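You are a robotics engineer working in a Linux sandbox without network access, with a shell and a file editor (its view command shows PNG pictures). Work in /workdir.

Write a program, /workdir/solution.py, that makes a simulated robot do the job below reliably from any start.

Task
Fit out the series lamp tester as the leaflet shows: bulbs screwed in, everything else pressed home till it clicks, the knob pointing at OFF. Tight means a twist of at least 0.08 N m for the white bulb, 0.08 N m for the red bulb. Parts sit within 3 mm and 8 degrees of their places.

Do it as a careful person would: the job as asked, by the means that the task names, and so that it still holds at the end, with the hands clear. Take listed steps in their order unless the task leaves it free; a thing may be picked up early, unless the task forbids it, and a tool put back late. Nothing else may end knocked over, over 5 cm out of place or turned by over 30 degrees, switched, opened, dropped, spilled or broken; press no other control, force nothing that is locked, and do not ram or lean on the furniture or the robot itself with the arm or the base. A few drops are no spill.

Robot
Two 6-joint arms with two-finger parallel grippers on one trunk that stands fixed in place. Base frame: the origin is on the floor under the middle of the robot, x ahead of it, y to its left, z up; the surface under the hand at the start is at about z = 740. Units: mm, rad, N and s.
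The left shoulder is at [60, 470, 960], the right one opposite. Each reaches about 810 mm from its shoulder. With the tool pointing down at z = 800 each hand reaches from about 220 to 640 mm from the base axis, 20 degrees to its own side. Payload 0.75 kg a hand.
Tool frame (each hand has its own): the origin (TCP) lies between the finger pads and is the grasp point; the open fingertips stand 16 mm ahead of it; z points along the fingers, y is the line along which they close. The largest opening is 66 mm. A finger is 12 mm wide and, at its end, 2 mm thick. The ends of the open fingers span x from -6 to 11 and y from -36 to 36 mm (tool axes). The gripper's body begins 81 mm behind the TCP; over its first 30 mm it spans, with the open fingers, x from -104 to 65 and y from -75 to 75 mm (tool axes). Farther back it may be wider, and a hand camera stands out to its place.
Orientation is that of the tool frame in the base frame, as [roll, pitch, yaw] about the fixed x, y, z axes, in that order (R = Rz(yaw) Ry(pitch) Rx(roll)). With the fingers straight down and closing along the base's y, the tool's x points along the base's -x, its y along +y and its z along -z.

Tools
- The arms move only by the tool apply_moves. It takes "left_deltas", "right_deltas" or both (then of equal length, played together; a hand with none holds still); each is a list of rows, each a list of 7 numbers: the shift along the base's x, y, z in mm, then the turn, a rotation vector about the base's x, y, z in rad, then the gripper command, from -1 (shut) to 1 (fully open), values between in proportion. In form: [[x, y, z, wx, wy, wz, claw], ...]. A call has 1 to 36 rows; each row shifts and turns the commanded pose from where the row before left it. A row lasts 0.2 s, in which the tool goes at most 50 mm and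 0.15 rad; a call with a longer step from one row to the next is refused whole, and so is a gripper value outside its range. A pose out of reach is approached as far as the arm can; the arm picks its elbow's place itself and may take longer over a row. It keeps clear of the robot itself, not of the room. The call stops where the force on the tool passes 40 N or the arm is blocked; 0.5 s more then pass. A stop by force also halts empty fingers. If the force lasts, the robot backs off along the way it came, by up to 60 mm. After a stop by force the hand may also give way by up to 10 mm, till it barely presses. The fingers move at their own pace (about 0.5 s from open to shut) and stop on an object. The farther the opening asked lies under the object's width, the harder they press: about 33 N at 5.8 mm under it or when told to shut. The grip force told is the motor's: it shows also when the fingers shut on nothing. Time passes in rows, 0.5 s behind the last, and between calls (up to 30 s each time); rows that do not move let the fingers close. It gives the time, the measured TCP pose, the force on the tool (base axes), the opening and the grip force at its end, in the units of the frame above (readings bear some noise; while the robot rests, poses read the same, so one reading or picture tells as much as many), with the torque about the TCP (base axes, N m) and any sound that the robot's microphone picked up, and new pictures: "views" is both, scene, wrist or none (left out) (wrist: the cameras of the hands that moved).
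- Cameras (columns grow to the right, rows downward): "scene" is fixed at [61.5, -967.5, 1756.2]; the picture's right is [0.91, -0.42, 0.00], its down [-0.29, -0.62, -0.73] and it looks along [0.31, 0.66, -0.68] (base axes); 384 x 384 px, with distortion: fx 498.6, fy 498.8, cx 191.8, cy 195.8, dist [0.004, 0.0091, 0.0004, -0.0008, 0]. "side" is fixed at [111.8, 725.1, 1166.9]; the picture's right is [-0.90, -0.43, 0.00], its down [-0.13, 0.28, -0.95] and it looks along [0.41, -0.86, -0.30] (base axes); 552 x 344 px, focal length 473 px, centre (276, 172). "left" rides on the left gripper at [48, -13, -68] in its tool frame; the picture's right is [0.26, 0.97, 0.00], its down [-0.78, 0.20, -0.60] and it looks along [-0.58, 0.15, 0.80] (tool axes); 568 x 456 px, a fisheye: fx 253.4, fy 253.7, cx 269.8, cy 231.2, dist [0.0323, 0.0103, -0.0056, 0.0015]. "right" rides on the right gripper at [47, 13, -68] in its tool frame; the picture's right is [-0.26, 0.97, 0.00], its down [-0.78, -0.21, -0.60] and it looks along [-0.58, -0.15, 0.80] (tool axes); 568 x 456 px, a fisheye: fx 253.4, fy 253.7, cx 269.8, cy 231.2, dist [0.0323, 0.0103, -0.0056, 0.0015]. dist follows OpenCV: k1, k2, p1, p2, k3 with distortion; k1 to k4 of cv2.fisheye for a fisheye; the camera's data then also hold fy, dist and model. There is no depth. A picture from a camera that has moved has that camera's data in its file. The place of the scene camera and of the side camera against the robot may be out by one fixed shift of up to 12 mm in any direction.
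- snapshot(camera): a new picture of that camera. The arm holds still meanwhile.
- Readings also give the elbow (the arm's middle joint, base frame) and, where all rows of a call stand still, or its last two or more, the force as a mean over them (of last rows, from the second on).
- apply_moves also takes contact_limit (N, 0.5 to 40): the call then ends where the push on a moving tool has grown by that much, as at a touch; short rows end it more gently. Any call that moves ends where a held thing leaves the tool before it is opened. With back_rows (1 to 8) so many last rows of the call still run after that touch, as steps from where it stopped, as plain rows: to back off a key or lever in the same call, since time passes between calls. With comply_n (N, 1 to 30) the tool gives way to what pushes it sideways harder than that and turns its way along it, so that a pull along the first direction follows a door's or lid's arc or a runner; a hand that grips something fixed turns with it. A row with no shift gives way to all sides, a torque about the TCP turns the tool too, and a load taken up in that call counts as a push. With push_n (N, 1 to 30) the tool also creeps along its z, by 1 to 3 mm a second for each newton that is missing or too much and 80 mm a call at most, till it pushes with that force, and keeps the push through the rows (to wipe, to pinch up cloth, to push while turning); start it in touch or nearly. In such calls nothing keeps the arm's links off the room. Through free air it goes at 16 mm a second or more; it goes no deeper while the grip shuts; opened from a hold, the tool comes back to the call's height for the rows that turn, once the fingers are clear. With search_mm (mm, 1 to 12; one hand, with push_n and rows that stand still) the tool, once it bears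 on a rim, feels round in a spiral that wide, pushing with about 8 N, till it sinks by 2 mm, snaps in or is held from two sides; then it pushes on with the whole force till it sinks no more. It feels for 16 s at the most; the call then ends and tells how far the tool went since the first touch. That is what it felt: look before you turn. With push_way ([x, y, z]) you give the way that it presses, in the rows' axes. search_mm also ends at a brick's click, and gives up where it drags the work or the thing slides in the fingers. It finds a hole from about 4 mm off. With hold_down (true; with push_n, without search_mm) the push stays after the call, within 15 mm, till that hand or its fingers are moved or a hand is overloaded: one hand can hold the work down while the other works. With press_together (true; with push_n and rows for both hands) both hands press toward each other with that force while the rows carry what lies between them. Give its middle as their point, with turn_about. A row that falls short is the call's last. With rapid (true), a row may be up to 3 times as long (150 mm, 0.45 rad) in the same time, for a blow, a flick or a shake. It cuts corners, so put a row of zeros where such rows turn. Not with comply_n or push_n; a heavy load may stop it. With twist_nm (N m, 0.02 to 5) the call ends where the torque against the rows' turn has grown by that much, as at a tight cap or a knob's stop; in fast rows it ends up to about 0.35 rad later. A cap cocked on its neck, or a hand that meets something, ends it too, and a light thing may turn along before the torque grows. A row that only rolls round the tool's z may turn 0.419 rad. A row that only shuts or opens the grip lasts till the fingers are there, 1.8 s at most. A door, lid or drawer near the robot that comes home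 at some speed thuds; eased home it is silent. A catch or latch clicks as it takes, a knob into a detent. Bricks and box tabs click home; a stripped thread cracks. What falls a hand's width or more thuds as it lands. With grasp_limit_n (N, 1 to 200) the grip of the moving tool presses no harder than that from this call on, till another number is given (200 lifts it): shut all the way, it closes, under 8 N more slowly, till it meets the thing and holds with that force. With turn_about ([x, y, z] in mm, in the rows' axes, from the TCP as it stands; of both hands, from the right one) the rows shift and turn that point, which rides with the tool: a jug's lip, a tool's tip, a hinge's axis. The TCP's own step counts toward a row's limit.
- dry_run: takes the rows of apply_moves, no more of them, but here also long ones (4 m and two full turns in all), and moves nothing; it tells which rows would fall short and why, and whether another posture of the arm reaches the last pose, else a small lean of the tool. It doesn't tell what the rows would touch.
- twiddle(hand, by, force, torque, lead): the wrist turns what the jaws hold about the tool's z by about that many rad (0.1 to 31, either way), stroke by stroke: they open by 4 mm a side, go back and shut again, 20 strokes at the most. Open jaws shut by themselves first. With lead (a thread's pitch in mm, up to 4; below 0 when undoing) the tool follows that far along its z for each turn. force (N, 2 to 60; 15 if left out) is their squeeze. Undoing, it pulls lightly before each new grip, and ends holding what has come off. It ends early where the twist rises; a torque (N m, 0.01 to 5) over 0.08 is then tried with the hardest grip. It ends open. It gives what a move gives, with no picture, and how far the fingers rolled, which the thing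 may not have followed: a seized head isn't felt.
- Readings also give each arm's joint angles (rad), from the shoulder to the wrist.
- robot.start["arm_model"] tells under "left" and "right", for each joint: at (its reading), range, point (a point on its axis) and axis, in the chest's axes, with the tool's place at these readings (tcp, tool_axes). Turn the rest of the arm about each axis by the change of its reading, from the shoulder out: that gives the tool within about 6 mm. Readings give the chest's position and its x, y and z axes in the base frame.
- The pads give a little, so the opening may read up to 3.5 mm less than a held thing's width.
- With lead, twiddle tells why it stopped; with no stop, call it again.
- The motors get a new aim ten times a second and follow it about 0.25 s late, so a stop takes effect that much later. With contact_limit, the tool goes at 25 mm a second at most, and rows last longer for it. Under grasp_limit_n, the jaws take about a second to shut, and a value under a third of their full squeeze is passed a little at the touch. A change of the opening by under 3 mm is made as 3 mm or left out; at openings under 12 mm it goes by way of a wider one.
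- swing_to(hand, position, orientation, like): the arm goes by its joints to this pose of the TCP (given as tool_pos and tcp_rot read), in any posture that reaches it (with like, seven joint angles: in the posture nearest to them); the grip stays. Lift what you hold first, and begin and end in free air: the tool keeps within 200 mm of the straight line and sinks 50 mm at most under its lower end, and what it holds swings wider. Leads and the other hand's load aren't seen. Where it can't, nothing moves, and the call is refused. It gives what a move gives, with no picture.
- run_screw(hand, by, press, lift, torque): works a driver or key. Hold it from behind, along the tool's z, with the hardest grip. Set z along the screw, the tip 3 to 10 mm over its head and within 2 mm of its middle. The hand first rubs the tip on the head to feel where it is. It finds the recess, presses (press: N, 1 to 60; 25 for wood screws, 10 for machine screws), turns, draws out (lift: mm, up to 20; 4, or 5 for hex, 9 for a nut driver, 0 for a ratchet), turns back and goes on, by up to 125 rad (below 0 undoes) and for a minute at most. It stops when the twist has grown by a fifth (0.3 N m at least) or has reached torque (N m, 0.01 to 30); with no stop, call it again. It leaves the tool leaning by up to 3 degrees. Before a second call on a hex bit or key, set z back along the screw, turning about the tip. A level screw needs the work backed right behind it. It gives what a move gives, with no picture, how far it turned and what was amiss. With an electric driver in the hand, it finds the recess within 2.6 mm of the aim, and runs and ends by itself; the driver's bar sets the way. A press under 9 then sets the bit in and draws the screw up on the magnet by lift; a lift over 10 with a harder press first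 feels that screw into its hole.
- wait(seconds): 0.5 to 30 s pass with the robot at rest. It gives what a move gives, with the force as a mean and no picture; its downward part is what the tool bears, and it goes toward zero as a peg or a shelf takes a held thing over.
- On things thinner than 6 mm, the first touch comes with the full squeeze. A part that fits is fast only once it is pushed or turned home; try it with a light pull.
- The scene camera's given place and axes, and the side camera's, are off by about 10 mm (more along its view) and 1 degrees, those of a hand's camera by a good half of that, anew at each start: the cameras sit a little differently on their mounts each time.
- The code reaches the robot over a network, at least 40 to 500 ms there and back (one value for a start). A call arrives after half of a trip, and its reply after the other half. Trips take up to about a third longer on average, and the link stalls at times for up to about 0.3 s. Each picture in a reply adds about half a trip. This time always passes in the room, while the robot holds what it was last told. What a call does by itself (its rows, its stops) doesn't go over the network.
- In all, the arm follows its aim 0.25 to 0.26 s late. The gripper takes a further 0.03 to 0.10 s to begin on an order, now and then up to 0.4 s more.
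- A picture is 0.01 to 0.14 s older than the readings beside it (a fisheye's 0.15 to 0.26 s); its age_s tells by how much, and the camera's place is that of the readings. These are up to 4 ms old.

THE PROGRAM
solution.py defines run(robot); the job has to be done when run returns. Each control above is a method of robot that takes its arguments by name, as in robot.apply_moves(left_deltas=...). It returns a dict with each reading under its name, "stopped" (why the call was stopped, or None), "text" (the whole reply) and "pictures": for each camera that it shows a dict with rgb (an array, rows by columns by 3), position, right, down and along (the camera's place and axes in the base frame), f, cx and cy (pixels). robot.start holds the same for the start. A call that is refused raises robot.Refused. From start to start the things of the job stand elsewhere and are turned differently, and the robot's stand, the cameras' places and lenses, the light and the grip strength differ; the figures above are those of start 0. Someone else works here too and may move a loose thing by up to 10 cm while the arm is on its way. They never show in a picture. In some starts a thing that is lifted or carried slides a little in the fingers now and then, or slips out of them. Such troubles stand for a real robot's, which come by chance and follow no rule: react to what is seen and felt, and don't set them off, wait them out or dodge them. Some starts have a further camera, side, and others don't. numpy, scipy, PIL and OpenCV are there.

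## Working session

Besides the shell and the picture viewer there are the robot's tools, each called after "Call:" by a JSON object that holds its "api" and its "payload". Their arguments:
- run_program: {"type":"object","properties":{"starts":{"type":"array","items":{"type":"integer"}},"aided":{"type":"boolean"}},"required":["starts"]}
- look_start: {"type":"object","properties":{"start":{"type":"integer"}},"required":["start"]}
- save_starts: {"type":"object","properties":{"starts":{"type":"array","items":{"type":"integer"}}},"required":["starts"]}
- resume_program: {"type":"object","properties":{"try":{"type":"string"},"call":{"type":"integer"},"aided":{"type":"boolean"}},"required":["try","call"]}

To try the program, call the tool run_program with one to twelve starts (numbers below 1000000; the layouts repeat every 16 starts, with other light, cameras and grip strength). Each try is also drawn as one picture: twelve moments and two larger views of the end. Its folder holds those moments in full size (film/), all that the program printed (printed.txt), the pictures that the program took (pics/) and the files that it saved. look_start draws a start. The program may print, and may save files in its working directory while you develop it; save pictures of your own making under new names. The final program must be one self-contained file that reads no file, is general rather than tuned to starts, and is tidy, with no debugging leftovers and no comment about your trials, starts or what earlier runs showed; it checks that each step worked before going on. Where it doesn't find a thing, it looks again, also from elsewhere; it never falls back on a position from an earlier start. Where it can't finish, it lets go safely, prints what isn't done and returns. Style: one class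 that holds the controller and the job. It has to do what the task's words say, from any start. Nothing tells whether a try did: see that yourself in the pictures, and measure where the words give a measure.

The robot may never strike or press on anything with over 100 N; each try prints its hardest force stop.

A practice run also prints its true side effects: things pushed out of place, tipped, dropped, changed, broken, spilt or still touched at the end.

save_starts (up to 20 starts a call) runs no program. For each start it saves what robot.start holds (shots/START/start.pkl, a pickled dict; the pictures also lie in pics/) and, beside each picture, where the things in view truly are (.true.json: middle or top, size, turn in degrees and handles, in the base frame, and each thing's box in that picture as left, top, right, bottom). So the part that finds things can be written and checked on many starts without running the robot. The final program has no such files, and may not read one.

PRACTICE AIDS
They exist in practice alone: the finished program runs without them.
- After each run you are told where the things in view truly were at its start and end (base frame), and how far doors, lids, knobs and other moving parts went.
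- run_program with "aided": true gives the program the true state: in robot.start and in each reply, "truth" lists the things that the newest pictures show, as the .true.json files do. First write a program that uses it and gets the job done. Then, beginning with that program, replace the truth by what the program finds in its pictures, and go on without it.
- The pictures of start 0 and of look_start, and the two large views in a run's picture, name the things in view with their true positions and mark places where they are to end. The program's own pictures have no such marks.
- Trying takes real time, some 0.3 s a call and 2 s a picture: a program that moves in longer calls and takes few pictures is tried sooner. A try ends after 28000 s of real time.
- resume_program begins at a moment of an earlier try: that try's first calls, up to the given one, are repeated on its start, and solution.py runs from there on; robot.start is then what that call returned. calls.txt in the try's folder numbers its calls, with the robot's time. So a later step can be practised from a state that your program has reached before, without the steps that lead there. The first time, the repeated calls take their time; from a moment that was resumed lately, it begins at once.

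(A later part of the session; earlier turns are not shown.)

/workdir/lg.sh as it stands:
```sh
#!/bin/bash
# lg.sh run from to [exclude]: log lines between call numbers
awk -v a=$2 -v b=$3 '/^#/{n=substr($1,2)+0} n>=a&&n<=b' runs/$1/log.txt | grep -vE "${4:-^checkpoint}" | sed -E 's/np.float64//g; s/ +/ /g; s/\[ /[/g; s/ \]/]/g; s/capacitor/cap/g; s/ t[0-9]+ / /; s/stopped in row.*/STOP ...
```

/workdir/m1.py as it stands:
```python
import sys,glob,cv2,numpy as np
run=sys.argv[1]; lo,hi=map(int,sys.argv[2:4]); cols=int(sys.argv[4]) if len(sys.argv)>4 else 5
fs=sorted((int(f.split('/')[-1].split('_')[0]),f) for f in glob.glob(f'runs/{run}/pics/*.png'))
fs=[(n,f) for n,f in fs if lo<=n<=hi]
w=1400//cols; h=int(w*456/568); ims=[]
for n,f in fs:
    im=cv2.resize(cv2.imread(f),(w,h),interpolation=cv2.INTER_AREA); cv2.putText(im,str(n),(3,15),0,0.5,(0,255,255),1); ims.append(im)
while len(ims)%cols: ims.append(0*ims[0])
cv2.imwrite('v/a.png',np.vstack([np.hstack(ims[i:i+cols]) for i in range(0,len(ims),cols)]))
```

Call:
{"api": "run_program", "payload": {"starts": [129,1018,1021,1032,1036,1065,1071,1078], "aided": true}}

```text
start 129: the program ran to its end; ended at 1817 s after 755 calls; force stops 1, the hardest at 40 N; side effects: none; picture: runs/045_start129/film.png
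truly, at the start (base frame, mm): white bulb middle [721.0, 347.0, 760.0], turned -145.0 degrees; red bulb middle [729.0, 464.0, 760.0], turned 144.0 degrees; china fuse carrier middle [589.0, -275.0, 760.0], turned -105.0 degrees; china fuse carrier middle [575.0, -180.0, 760.0], turned 70.0 degrees; yellow test capacitor middle [362.0, 228.0, 752.0], turned 73.0 degrees; blue test capacitor middle [328.0, 353.0, 755.0], turned -57.0 degrees; green test capacitor middle [508.0, 439.0, 766.0], turned 57.0 degrees; black shorting link middle [469.0, -187.0, 755.0], turned -25.0 degrees; black shorting link middle [518.0, -240.0, 755.0], turned -160.0 degrees; black shorting link middle [653.0, -157.0, 746.0], turned 16.0 degrees; regulator knob middle [422.0, -264.0, 758.0], turned -64.0 degrees; orange neon lens middle [420.0, -220.0, 757.0], turned -90.0 degrees; series lamp tester middle [510.0, 85.0, 782.0], turned -90.0 degrees; tester job board middle [510.0, 85.0, 753.0], turned -90.0 degrees; blue work t-shirt middle [477.0, -412.0, 784.0], its own corners (two of the hem, then the upper outer ends) [[384.0, -420.0, 743.0], [487.0, -394.0, 742.0], [396.0, -537.0, 752.0], [409.0, -353.0, 741.0]], the middle of its top edge [586.0, -443.0, 744.0], 12% lying open; yellow duster middle [572.0, 606.0, 764.0], its own corners [[624.0, 573.0, 741.0], [656.0, 673.0, 747.0], [565.0, 686.0, 770.0], [499.0, 461.0, 749.0]], 21% lying open
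truly, at the end (base frame, mm): white bulb middle [558.0, 203.0, 831.0], turned 175.0 degrees; red bulb middle [559.0, 128.0, 831.0], turned 87.0 degrees; china fuse carrier middle [558.0, 43.0, 810.0], turned -89.0 degrees; china fuse carrier middle [560.0, -27.0, 810.0], turned -89.0 degrees; yellow test capacitor middle [461.0, 211.0, 815.0], turned 40.0 degrees; blue test capacitor middle [461.0, 161.0, 815.0], turned 50.0 degrees; green test capacitor middle [462.0, 106.0, 815.0], turned -16.0 degrees; black shorting link middle [461.0, 41.0, 810.0], turned 91.0 degrees; black shorting link middle [496.0, 42.0, 810.0], turned 91.0 degrees; black shorting link middle [426.0, 41.0, 810.0], turned 91.0 degrees; regulator knob middle [454.0, -32.0, 802.0], turned -89.0 degrees; orange neon lens middle [511.0, 84.0, 801.0], turned -59.0 degrees; blue work t-shirt middle [477.0, -412.0, 784.0], its own corners (two of the hem, then the upper outer ends) [[384.0, -420.0, 743.0], [487.0, -394.0, 742.0], [396.0, -537.0, 752.0], [409.0, -353.0, 741.0]], the middle of its top edge [586.0, -443.0, 744.0], 12% lying open
#387 t881 TROUBLE it didn't find its socket | F [-4.5 -1.8  0.7] 54.8  
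DONE MB 296 cpu 70 t 1817.0

start 1018: the program ran to its end; ended at 3268 s after 1373 calls; force stops 0; side effects: none; picture: runs/045_start1018/film.png
truly, at the start (base frame, mm): white bulb middle [690.0, 140.0, 760.0], turned 120.0 degrees; red bulb middle [585.0, 240.0, 786.0], turned -90.0 degrees; china fuse carrier middle [461.0, -428.0, 760.0], turned -90.0 degrees; china fuse carrier middle [578.0, -434.0, 758.0], turned -90.0 degrees; yellow test capacitor middle [468.0, 174.0, 761.0], turned 24.0 degrees; blue test capacitor middle [359.0, 127.0, 755.0], turned 71.0 degrees; green test capacitor middle [337.0, 241.0, 757.0], turned -54.0 degrees; black shorting link middle [362.0, -337.0, 746.0], turned 162.0 degrees; black shorting link middle [514.0, -291.0, 770.0], turned 98.0 degrees; black shorting link middle [410.0, -290.0, 770.0], turned -90.0 degrees; regulator knob middle [485.0, -370.0, 758.0], turned -90.0 degrees; orange neon lens middle [540.0, -346.0, 757.0], turned -142.0 degrees; series lamp tester middle [510.0, -65.0, 782.0], turned -90.0 degrees; tester job board middle [510.0, -65.0, 753.0], turned -90.0 degrees
truly, at the end (base frame, mm): white bulb middle [558.0, 53.0, 831.0], turned 23.0 degrees; red bulb middle [560.0, -22.0, 831.0], turned 166.0 degrees; china fuse carrier middle [561.0, -177.0, 810.0], turned -89.0 degrees; china fuse carrier middle [559.0, -107.0, 810.0], turned -89.0 degrees; yellow test capacitor middle [461.0, 61.0, 815.0], turned 62.0 degrees; blue test capacitor middle [461.0, 11.0, 815.0], turned 115.0 degrees; green test capacitor middle [463.0, -44.0, 815.0], turned 78.0 degrees; black shorting link middle [427.0, -110.0, 810.0], turned 90.0 degrees; black shorting link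 middle [462.0, -109.0, 810.0], turned 91.0 degrees; black shorting link middle [497.0, -109.0, 810.0], turned -89.0 degrees; regulator knob middle [456.0, -182.0, 802.0], turned -88.0 degrees; orange neon lens middle [513.0, -66.0, 801.0], turned 49.0 degrees; blue work t-shirt middle [477.0, -562.0, 784.0], its own corners (two of the hem, then the upper outer ends) [[383.0, -570.0, 743.0], [487.0, -544.0, 742.0], [396.0, -687.0, 752.0], [409.0, -503.0, 741.0]], the middle of its top edge [586.0, -594.0, 744.0], 12% lying open
#115 t268 TROUBLE it doesn't sit in its place | F [ 4.2  3.9 -0.7] 65.7  
#462 t1135 TROUBLE it was not found | F [-2.5 -4.9  1.5] 65.7  
#668 t1636 TROUBLE it doesn't sit in its place | F [1.2 1.  1.5] 65.7  
#727 t1764 TROUBLE it doesn't click home | F [ 0.2 -0.4 -3.6] 0.0  
DONE MB 357 cpu 229 t 3267.5

start 1021: the program ran to its end; ended at 1726 s after 699 calls; force stops 0; side effects: none; picture: runs/045_start1021/film.png
truly, at the start (base frame, mm): white bulb middle [585.0, 310.0, 786.0], turned -90.0 degrees; red bulb middle [615.0, 361.0, 768.0], turned -107.0 degrees; china fuse carrier middle [647.0, -158.0, 758.0], turned 0.0 degrees; china fuse carrier middle [395.0, -176.0, 760.0], turned 177.0 degrees; yellow test capacitor middle [316.0, 215.0, 752.0], turned 22.0 degrees; blue test capacitor middle [431.0, 337.0, 764.0], turned -109.0 degrees; green test capacitor middle [401.0, 412.0, 766.0], turned -30.0 degrees; black shorting link middle [559.0, -177.0, 755.0], turned 2.0 degrees; black shorting link middle [534.0, -252.0, 755.0], turned 157.0 degrees; black shorting link middle [485.0, -176.0, 755.0], turned -100.0 degrees; regulator knob middle [477.0, -266.0, 758.0], turned 100.0 degrees; orange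 neon lens middle [427.0, -247.0, 757.0], turned -97.0 degrees; series lamp tester middle [510.0, 85.0, 782.0], turned -90.0 degrees; tester job board middle [510.0, 85.0, 753.0], turned -90.0 degrees; blue work t-shirt middle [477.0, -412.0, 784.0], its own corners (two of the hem, then the upper outer ends) [[383.0, -420.0, 743.0], [487.0, -394.0, 742.0], [396.0, -537.0, 752.0], [409.0, -353.0, 741.0]], the middle of its top edge [586.0, -444.0, 744.0], 12% lying open
truly, at the end (base frame, mm): white bulb middle [561.0, 201.0, 831.0], turned 47.0 degrees; red bulb middle [562.0, 126.0, 831.0], turned 115.0 degrees; china fuse carrier middle [561.0, -29.0, 810.0], turned 90.0 degrees; china fuse carrier middle [561.0, 41.0, 810.0], turned 90.0 degrees; yellow test capacitor middle [464.0, 210.0, 815.0], turned 176.0 degrees; blue test capacitor middle [465.0, 160.0, 815.0], turned -173.0 degrees; green test capacitor middle [465.0, 105.0, 815.0], turned 160.0 degrees; black shorting link middle [498.0, 40.0, 810.0], turned 90.0 degrees; black shorting link middle [428.0, 40.0, 810.0], turned 91.0 degrees; black shorting link middle [463.0, 40.0, 810.0], turned 91.0 degrees; regulator knob middle [456.0, -33.0, 802.0], turned -90.0 degrees; orange neon lens middle [514.0, 82.0, 801.0], turned -41.0 degrees; blue work t-shirt middle [477.0, -412.0, 784.0], its own corners (two of the hem, then the upper outer ends) [[383.0, -420.0, 743.0], [487.0, -394.0, 742.0], [396.0, -537.0, 752.0], [409.0, -353.0, 741.0]], the middle of its top edge [586.0, -444.0, 744.0], 12% lying open
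DONE MB 285 cpu 76 t 1725.8

start 1032: the program ran to its end; ended at 7216 s after 2809 calls; force stops 0; side effects: none; picture: runs/045_start1032/film.png
truly, at the start (base frame, mm): white bulb middle [609.0, 260.0, 769.0], turned -27.0 degrees; red bulb middle [699.0, 239.0, 762.0], turned -65.0 degrees; china fuse carrier middle [573.0, -261.0, 760.0], turned 162.0 degrees; china fuse carrier middle [493.0, -286.0, 760.0], turned -102.0 degrees; yellow test capacitor middle [445.0, 232.0, 761.0], turned 68.0 degrees; blue test capacitor middle [387.0, 202.0, 755.0], turned -178.0 degrees; green test capacitor middle [383.0, 128.0, 757.0], turned 108.0 degrees; black shorting link middle [512.0, -361.0, 755.0], turned 0.0 degrees; black shorting link middle [711.0, -321.0, 746.0], turned -84.0 degrees; black shorting link middle [681.0, -380.0, 755.0], turned 22.0 degrees; regulator knob middle [425.0, -339.0, 755.0], turned -71.0 degrees; orange neon lens middle [436.0, -268.0, 757.0], turned 91.0 degrees; series lamp tester middle [560.0, -15.0, 782.0], turned -90.0 degrees; tester job board middle [560.0, -15.0, 753.0], turned -90.0 degrees
truly, at the end (base frame, mm): white bulb middle [610.0, 260.0, 769.0], turned -27.0 degrees; red bulb middle [697.0, 242.0, 762.0], turned -63.0 degrees; china fuse carrier middle [573.0, -261.0, 760.0], turned 161.0 degrees; china fuse carrier middle [493.0, -286.0, 760.0], turned -101.0 degrees; yellow test capacitor middle [446.0, 232.0, 761.0], turned 68.0 degrees; blue test capacitor middle [387.0, 202.0, 755.0], turned -178.0 degrees; green test capacitor middle [383.0, 128.0, 757.0], turned 108.0 degrees; black shorting link middle [512.0, -361.0, 755.0], turned 0.0 degrees; black shorting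 link middle [711.0, -321.0, 746.0], turned -84.0 degrees; black shorting link middle [681.0, -380.0, 755.0], turned 22.0 degrees; regulator knob middle [425.0, -339.0, 755.0], turned -71.0 degrees; orange neon lens middle [564.0, -18.0, 801.0], turned 42.0 degrees; blue work t-shirt middle [527.0, -512.0, 783.0], its own corners (two of the hem, then the upper outer ends) [[433.0, -520.0, 743.0], [537.0, -494.0, 742.0], [446.0, -637.0, 752.0], [459.0, -453.0, 741.0]], the middle of its top edge [636.0, -544.0, 744.0], 12% lying open
#1594 t4117 TROUBLE it was not found | F [ 5.6  6.9 -1. ] 66.1  
#1990 t5089 TROUBLE it was not found | F [-8.8 -4.4  0.4] 66.1  
#2396 t6154 TROUBLE it was not found | F [ 3.3  3.5 -2.3] 66.1  
#2808 t7208 TROUBLE it was not found | F [0.4 0.7 1.2] 66.1  
Not done: lens, knob, link, link, link, fuse, fuse, green capacitor, blue capacitor, yellow capacitor, red bulINCOMPLETE MB 361 cpu 678 t 7215.6

start 1036: the program ran to its end; ended at 1620 s after 769 calls; force stops 0; side effects: none; picture: runs/045_start1036/film.png
truly, at the start (base frame, mm): white bulb middle [585.0, 360.0, 786.0], turned -90.0 degrees; red bulb middle [521.0, 452.0, 769.0], turned -165.0 degrees; china fuse carrier middle [418.0, -236.0, 757.0], turned -90.0 degrees; china fuse carrier middle [579.0, -208.0, 760.0], turned -57.0 degrees; yellow test capacitor middle [360.0, 507.0, 752.0], turned -146.0 degrees; blue test capacitor middle [351.0, 422.0, 755.0], turned -176.0 degrees; green test capacitor middle [277.0, 402.0, 758.0], turned 146.0 degrees; black shorting link middle [524.0, -120.0, 755.0], turned 51.0 degrees; black shorting link middle [635.0, -232.0, 749.0], turned 18.0 degrees; black shorting link middle [389.0, -127.0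, 755.0], turned 45.0 degrees; regulator knob middle [485.0, -170.0, 758.0], turned -90.0 degrees; orange neon lens middle [630.0, -178.0, 757.0], turned 110.0 degrees; series lamp tester middle [510.0, 135.0, 782.0], turned -90.0 degrees; tester job board middle [510.0, 135.0, 753.0], turned -90.0 degrees; blue work t-shirt middle [477.0, -362.0, 784.0], its own corners (two of the hem, then the upper outer ends) [[383.0, -370.0, 743.0], [487.0, -344.0, 742.0], [396.0, -487.0, 752.0], [409.0, -303.0, 741.0]], the middle of its top edge [586.0, -394.0, 744.0], 12% lying open
truly, at the end (base frame, mm): white bulb middle [560.0, 251.0, 831.0], turned -90.0 degrees; red bulb middle [561.0, 176.0, 831.0], turned -61.0 degrees; china fuse carrier middle [561.0, 21.0, 810.0], turned 91.0 degrees; china fuse carrier middle [560.0, 91.0, 810.0], turned 91.0 degrees; yellow test capacitor middle [462.0, 260.0, 816.0], turned -149.0 degrees; blue test capacitor middle [463.0, 209.0, 816.0], turned -35.0 degrees; green test capacitor middle [464.0, 155.0, 815.0], turned 122.0 degrees; black shorting link middle [463.0, 90.0, 810.0], turned 90.0 degrees; black shorting link middle [428.0, 90.0, 810.0], turned 91.0 degrees; black shorting link middle [498.0, 90.0, 810.0], turned 91.0 degrees; regulator knob middle [456.0, 17.0, 802.0], turned -90.0 degrees; orange neon lens middle [514.0, 133.0, 801.0], turned 69.0 degrees; blue work t-shirt middle [477.0, -362.0, 784.0], its own corners (two of the hem, then the upper outer ends) [[383.0, -370.0, 743.0], [487.0, -344.0, 742.0], [396.0, -487.0, 752.0], [409.0, -303.0, 741.0]], the middle of its top edge [586.0, -394.0, 744.0], 12% lying open; dark running coil middle [465.0, -570.0, 774.0], turned 0.0 degrees
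#100 t202 TROUBLE it is no longer where it was | F [ 3.2 -4.  -1.8] 30.9  
#310 t618 TROUBLE the fingers did not close on it | F [-6.2 -1.8  1.4] 52.2  
DONE MB 286 cpu 103 t 1619.8

start 1065: the program ran to its end; ended at 1750 s after 823 calls; force stops 0; side effects: none; picture: runs/045_start1065/film.png
truly, at the start (base frame, mm): white bulb middle [723.0, 283.0, 760.0], turned 70.0 degrees; red bulb middle [635.0, 290.0, 786.0], turned -90.0 degrees; china fuse carrier middle [598.0, -279.0, 760.0], turned -88.0 degrees; china fuse carrier middle [683.0, -308.0, 760.0], turned -1.0 degrees; yellow test capacitor middle [357.0, 329.0, 753.0], turned 20.0 degrees; blue test capacitor middle [291.0, 206.0, 755.0], turned 23.0 degrees; green test capacitor middle [341.0, 59.0, 758.0], turned 36.0 degrees; black shorting link middle [431.0, -261.0, 755.0], turned 109.0 degrees; black shorting link middle [490.0, -309.0, 755.0], turned 38.0 degrees; black shorting link middle [466.0, -392.0, 751.0], turned 107.0 degrees; regulator knob middle [527.0, -366.0, 758.0], turned -59.0 degrees; orange neon lens middle [625.0, -362.0, 757.0], turned 64.0 degrees; series lamp tester middle [560.0, -15.0, 782.0], turned -90.0 degrees; tester job board middle [560.0, -15.0, 753.0], turned -90.0 degrees; blue work t-shirt middle [527.0, -512.0, 784.0], its own corners (two of the hem, then the upper outer ends) [[433.0, -520.0, 743.0], [537.0, -494.0, 742.0], [446.0, -637.0, 752.0], [459.0, -453.0, 741.0]], the middle of its top edge [636.0, -544.0, 744.0], 12% lying open
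truly, at the end (base frame, mm): white bulb middle [604.0, 105.0, 831.0], turned 177.0 degrees; red bulb middle [607.0, 30.0, 831.0], turned -58.0 degrees; china fuse carrier middle [608.0, -55.0, 810.0], turned -88.0 degrees; china fuse carrier middle [610.0, -125.0, 810.0], turned -88.0 degrees; yellow test capacitor middle [507.0, 112.0, 815.0], turned -2.0 degrees; blue test capacitor middle [509.0, 62.0, 815.0], turned 28.0 degrees; green test capacitor middle [510.0, 7.0, 815.0], turned 117.0 degrees; black shorting link middle [546.0, -57.0, 810.0], turned 92.0 degrees; black shorting link middle [511.0, -58.0, 810.0], turned 92.0 degrees; black shorting link middle [476.0, -59.0, 810.0], turned 92.0 degrees; regulator knob middle [505.0, -131.0, 802.0], turned -88.0 degrees; orange neon lens middle [560.0, -14.0, 801.0], turned 145.0 degrees; blue work t-shirt middle [526.0, -510.0, 780.0], its own corners (two of the hem, then the upper outer ends) [[433.0, -520.0, 742.0], [538.0, -494.0, 742.0], [447.0, -638.0, 752.0], [459.0, -453.0, 741.0]], the middle of its top edge [636.0, -544.0, 744.0], 12% lying open
#277 t565 TROUBLE the hand met something | F [ 0.9  1.3 -2.5] 35.1  
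#287 t590 TROUBLE the hand met something | F [ 2.1  1.  -1.6] 35.1  
DONE MB 299 cpu 89 t 1749.8

start 1071: the program ran to its end; ended at 1750 s after 736 calls; force stops 0; side effects: none; picture: runs/045_start1071/film.png
truly, at the start (base frame, mm): white bulb middle [585.0, 160.0, 786.0], turned -90.0 degrees; red bulb middle [544.0, 221.0, 768.0], turned -31.0 degrees; china fuse carrier middle [666.0, -296.0, 757.0], turned 17.0 degrees; china fuse carrier middle [527.0, -414.0, 760.0], turned -83.0 degrees; yellow test capacitor middle [315.0, 135.0, 752.0], turned 148.0 degrees; blue test capacitor middle [367.0, 142.0, 760.0], turned 130.0 degrees; green test capacitor middle [332.0, 242.0, 757.0], turned -120.0 degrees; black shorting link middle [457.0, -431.0, 754.0], turned -75.0 degrees; black shorting link middle [364.0, -301.0, 750.0], turned 40.0 degrees; black shorting link middle [509.0, -328.0, 755.0], turned 116.0 degrees; regulator knob middle [416.0, -349.0, 758.0], turned 12.0 degrees; orange neon lens middle [585.0, -330.0, 757.0], turned -23.0 degrees; series lamp tester middle [510.0, -65.0, 782.0], turned -90.0 degrees; tester job board middle [510.0, -65.0, 753.0], turned -90.0 degrees
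truly, at the end (base frame, mm): white bulb middle [560.0, 51.0, 831.0], turned -144.0 degrees; red bulb middle [561.0, -24.0, 831.0], turned 131.0 degrees; china fuse carrier middle [560.0, -179.0, 810.0], turned 90.0 degrees; china fuse carrier middle [560.0, -109.0, 810.0], turned -90.0 degrees; yellow test capacitor middle [463.0, 60.0, 815.0], turned 92.0 degrees; blue test capacitor middle [463.0, 11.0, 815.0], turned 75.0 degrees; green test capacitor middle [464.0, -44.0, 815.0], turned 84.0 degrees; black shorting link middle [463.0, -110.0, 810.0], turned 91.0 degrees; black shorting link middle [498.0, -109.0, 810.0], turned 90.0 degrees; black shorting link middle [428.0, -110.0, 810.0], turned 91.0 degrees; regulator knob middle [455.0, -183.0, 802.0], turned -89.0 degrees; orange neon lens middle [513.0, -67.0, 801.0], turned 71.0 degrees; blue work t-shirt middle [477.0, -561.0, 781.0], its own corners (two of the hem, then the upper outer ends) [[384.0, -570.0, 742.0], [487.0, -544.0, 742.0], [397.0, -687.0, 752.0], [409.0, -503.0, 741.0]], the middle of its top edge [586.0, -593.0, 744.0], 12% lying open
DONE MB 284 cpu 76 t 1749.9

start 1078: the program ran to its end; ended at 1770 s after 792 calls; force stops 0; side effects: none; picture: runs/045_start1078/film.png
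truly, at the start (base frame, mm): white bulb middle [631.0, 248.0, 769.0], turned -173.0 degrees; red bulb middle [688.0, 332.0, 765.0], turned 14.0 degrees; china fuse carrier middle [705.0, -246.0, 752.0], turned 12.0 degrees; china fuse carrier middle [596.0, -351.0, 760.0], turned -124.0 degrees; yellow test capacitor middle [361.0, 129.0, 752.0], turned 46.0 degrees; blue test capacitor middle [384.0, 223.0, 755.0], turned -147.0 degrees; green test capacitor middle [426.0, 374.0, 757.0], turned -15.0 degrees; black shorting link middle [528.0, -274.0, 755.0], turned -124.0 degrees; black shorting link middle [715.0, -341.0, 746.0], turned -104.0 degrees; black shorting link middle [460.0, -367.0, 755.0], turned 113.0 degrees; regulator knob middle [571.0, -279.0, 758.0], turned 86.0 degrees; orange neon lens middle [460.0, -287.0, 757.0], turned 6.0 degrees; series lamp tester middle [560.0, -15.0, 782.0], turned -90.0 degrees; tester job board middle [560.0, -15.0, 753.0], turned -90.0 degrees; blue work t-shirt middle [527.0, -512.0, 784.0], its own corners (two of the hem, then the upper outer ends) [[434.0, -520.0, 743.0], [537.0, -494.0, 742.0], [446.0, -637.0, 752.0], [459.0, -453.0, 741.0]], the middle of its top edge [636.0, -543.0, 744.0], 12% lying open
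truly, at the end (base frame, mm): white bulb middle [610.0, 102.0, 831.0], turned 118.0 degrees; red bulb middle [611.0, 27.0, 831.0], turned 79.0 degrees; china fuse carrier middle [611.0, -128.0, 810.0], turned -89.0 degrees; china fuse carrier middle [610.0, -58.0, 810.0], turned -89.0 degrees; yellow test capacitor middle [513.0, 111.0, 815.0], turned 71.0 degrees; blue test capacitor middle [514.0, 60.0, 815.0], turned 68.0 degrees; green test capacitor middle [515.0, 6.0, 815.0], turned 143.0 degrees; black shorting link middle [513.0, -59.0, 810.0], turned 90.0 degrees; black shorting link middle [478.0, -60.0, 810.0], turned 92.0 degrees; black shorting link middle [548.0, -59.0, 810.0], turned 91.0 degrees; regulator knob middle [506.0, -132.0, 802.0], turned -86.0 degrees; orange neon lens middle [563.0, -17.0, 801.0], turned -144.0 degrees; blue work t-shirt middle [527.0, -512.0, 784.0], its own corners (two of the hem, then the upper outer ends) [[434.0, -520.0, 743.0], [537.0, -494.0, 742.0], [446.0, -637.0, 752.0], [459.0, -453.0, 741.0]], the middle of its top edge [636.0, -543.0, 744.0], 12% lying open
#266 t572 TROUBLE it slipped out of the fingers | F [ 0.  -0.2  0.4] 0.0 stopped in row 4 (right hand): the he#375 t836 TROUBLE: put down anyhow | F [ 6.7  2.8 -3.3] 55.0  
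DONE MB 297 cpu 94 t 1770.0
```

```bash
cd /workdir; ./lg.sh 045_start1032 0 330 '^checkpoint' 130 | sed 's/| F.*//' | head -70; python3 m1.py 045_start1032 104 150 4
```

```text
== lens [4. -3.] MB 251 cpu 5
#80 inspected [('knob', 0.07), ('link', 0.36)] (err [0. 0. -0.] tilt 122/119) 
#82 inspected [('knob', 0.09), ('link', 0.36)] (err [1. 0. -1.] tilt 121/119) 
#86 inspected [('knob', 0.16), ('link', 0.05)] (err [1. -0. 0.] tilt 21/25 yaw 17/19) 
#88 inspected [('knob', 0.19), ('link', 0.05)] (err [1. -1. -0.] tilt 22/25 yaw 27/19) 
#90 inspected [('knob', 0.21), ('link', 0.04)] (err [0. -1. -0.] tilt 22/25 yaw 27/19) 
#94 inspected [('lens', 0.13)] (err [-0. -0. 1.] tilt 3/0) 
#96 inspected [('lens', 0.34)] (err [-0. -0. 1.] tilt 2/0) 
#100 inspected [('lens', 0.3)] (err [-0. -0. 1.] tilt 4/0) 
#102 inspected [('lens', 0.0)] ?? (err [-1. 1. -2.] tilt 88/0) 
#104 inspected [('lens', 0.0)] ?? (err [0. -2. -1.] tilt 98/0) 
#114 inspected [('lens', 0.0)] (err [25. 38. -2.] tilt 178/0) 
#116 inspected [('lens', 0.0)] (err [25. 37. -2.] tilt 178/0) 
#118 inspected [('lens', 0.0)] (err [25. 39. -2.] tilt 176/0) 
#122 inspected [('lens', 0.0)] (err [70. 38. -1.] tilt 177/0) 
#124 inspected [('lens', 0.0)] (err [69. 37. -3.] tilt 176/0) 
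#126 inspected [('lens', 0.0)] (err [70. 39. -2.] tilt 175/0) 
#131 inspected [('lens', 0.0)] (err [-0. -0. 0.] tilt 1/0) 
#133 inspected [('lens', 0.0)] (err [-0. -0. 1.] tilt 1/0) 
#135 inspected [('lens', 0.1)] (err [-0. -0. 1.] tilt 1/0) 
#139 inspected [('lens', -0.0)] ? (err [-8. -79. 16.] tilt 178/0) 
#141 inspected [('lens', -0.0)] (err [-9. -79. 17.] tilt 174/0) 
#143 inspected [('lens', -0.0)] ? (err [-8. -79. 17.] tilt 176/0) 
#180 inspected [('yellow cap', 0.43)] ?? (err [-1. 0. -0.] tilt 90/90) 
#182 inspected [('yellow cap', 0.3)] (err [0. -0. -0.] tilt 90/90) 
#185 inspected [('yellow cap', 0.28)] (err [-0. -0. -0.] tilt 90/90) 
#191 inspected [('lens', 0.0)] ?? (err [-0. -1. -2.] tilt 97/0) 
#193 inspected [('lens', 0.05)] (err [-0. -0. 0.] tilt 2/0) 
#195 inspected [('lens', 0.06)] (err [-0. -0. 0.] tilt 2/0) 
#199 inspected [('lens', 0.0)] (err [116. 25. 2.] tilt 2/0) 
#201 inspected [('lens', 0.0)] (err [115. 25. 2.] tilt 2/0) 
#203 inspected [('lens', -0.0)] (err [117. 26. -0.] tilt 1/0) 
#207 inspected [('lens', 0.0)] (err [24. 31. -0.] tilt 2/0) 
#209 inspected [('lens', 0.0)] (err [24. 31. -0.] tilt 1/0) 
#211 inspected [('lens', 0.0)] ? (err [23. 33. -1.] tilt 6/0) 
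#215 inspected [('lens', 0.0)] ? (err [69. 37. -1.] tilt 4/0) 
#217 inspected [('lens', 0.0)] ? (err [69. 36. -1.] tilt 2/0) 
#219 inspected [('lens', 0.0)] ? (err [70. 35. -1.] tilt 3/0) 
#257 inspected [('fuse', 0.7), ('white bulb', 0.0)] (err [0. -0. -0.] tilt 90/90) 
#261 inspected [('lens', 0.0)] ?? (err [-0. -2. -0.] tilt 91/0) 
#263 inspected [('lens', 0.0)] ?? (err [0. -2. -1.] tilt 100/0) 
#265 inspected [('lens', 0.16)] (err [-0. -0. 0.] tilt 2/0) 
#267 inspected [('lens', 0.09)] (err [-0. -0. 0.] tilt 2/0) 
#271 inspected [('lens', 0.15)] (err [-0. -0. 0.] tilt 2/0) 
#273 inspected [('lens', 0.0)] (err [-0. -0. 0.] tilt 1/0) 
#275 inspected [('lens', 0.05)] (err [-0. -0. 0.] tilt 1/0) 
#285 inspected [('lens', 0.0)] (err [25. 38. -2.] tilt 177/0) 
#287 inspected [('lens', 0.0)] (err [26. 39. -0.] tilt 12/0) 
#289 inspected [('lens', 0.0)] (err [26. 40. 1.] tilt 13/0) 
#293 inspected [('lens', 0.0)] (err [26. 24. -1.] tilt 5/0) 
#295 inspected [('lens', 0.0)] ? (err [23. 21. -2.] tilt 4/0) 
#297 inspected [('lens', 0.0)] (err [24. 22. -4.] tilt 174/0) 
#301 inspected [('lens', 0.0)] ?? (err [-0. -1. -2.] tilt 96/0) 
#303 inspected [('lens', 0.0)] ?? (err [-1. 1. -1.] tilt 92/0) 
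#305 inspected [('lens', 0.12)] (err [-0. -0. 1.] tilt 2/0) 
#307 inspected [('lens', 0.0)] ?? (err [-1. 1. -1.] tilt 90/0) 
#311 inspected [('lens', 0.0)] (err [70. 39. -2.] tilt 177/0) 
#313 inspected [('lens', 0.0)] (err [70. 39. -2.] tilt 177/0) 
#315 inspected [('lens', 0.0)] (err [70. 37. -3.] tilt 172/0) 
```

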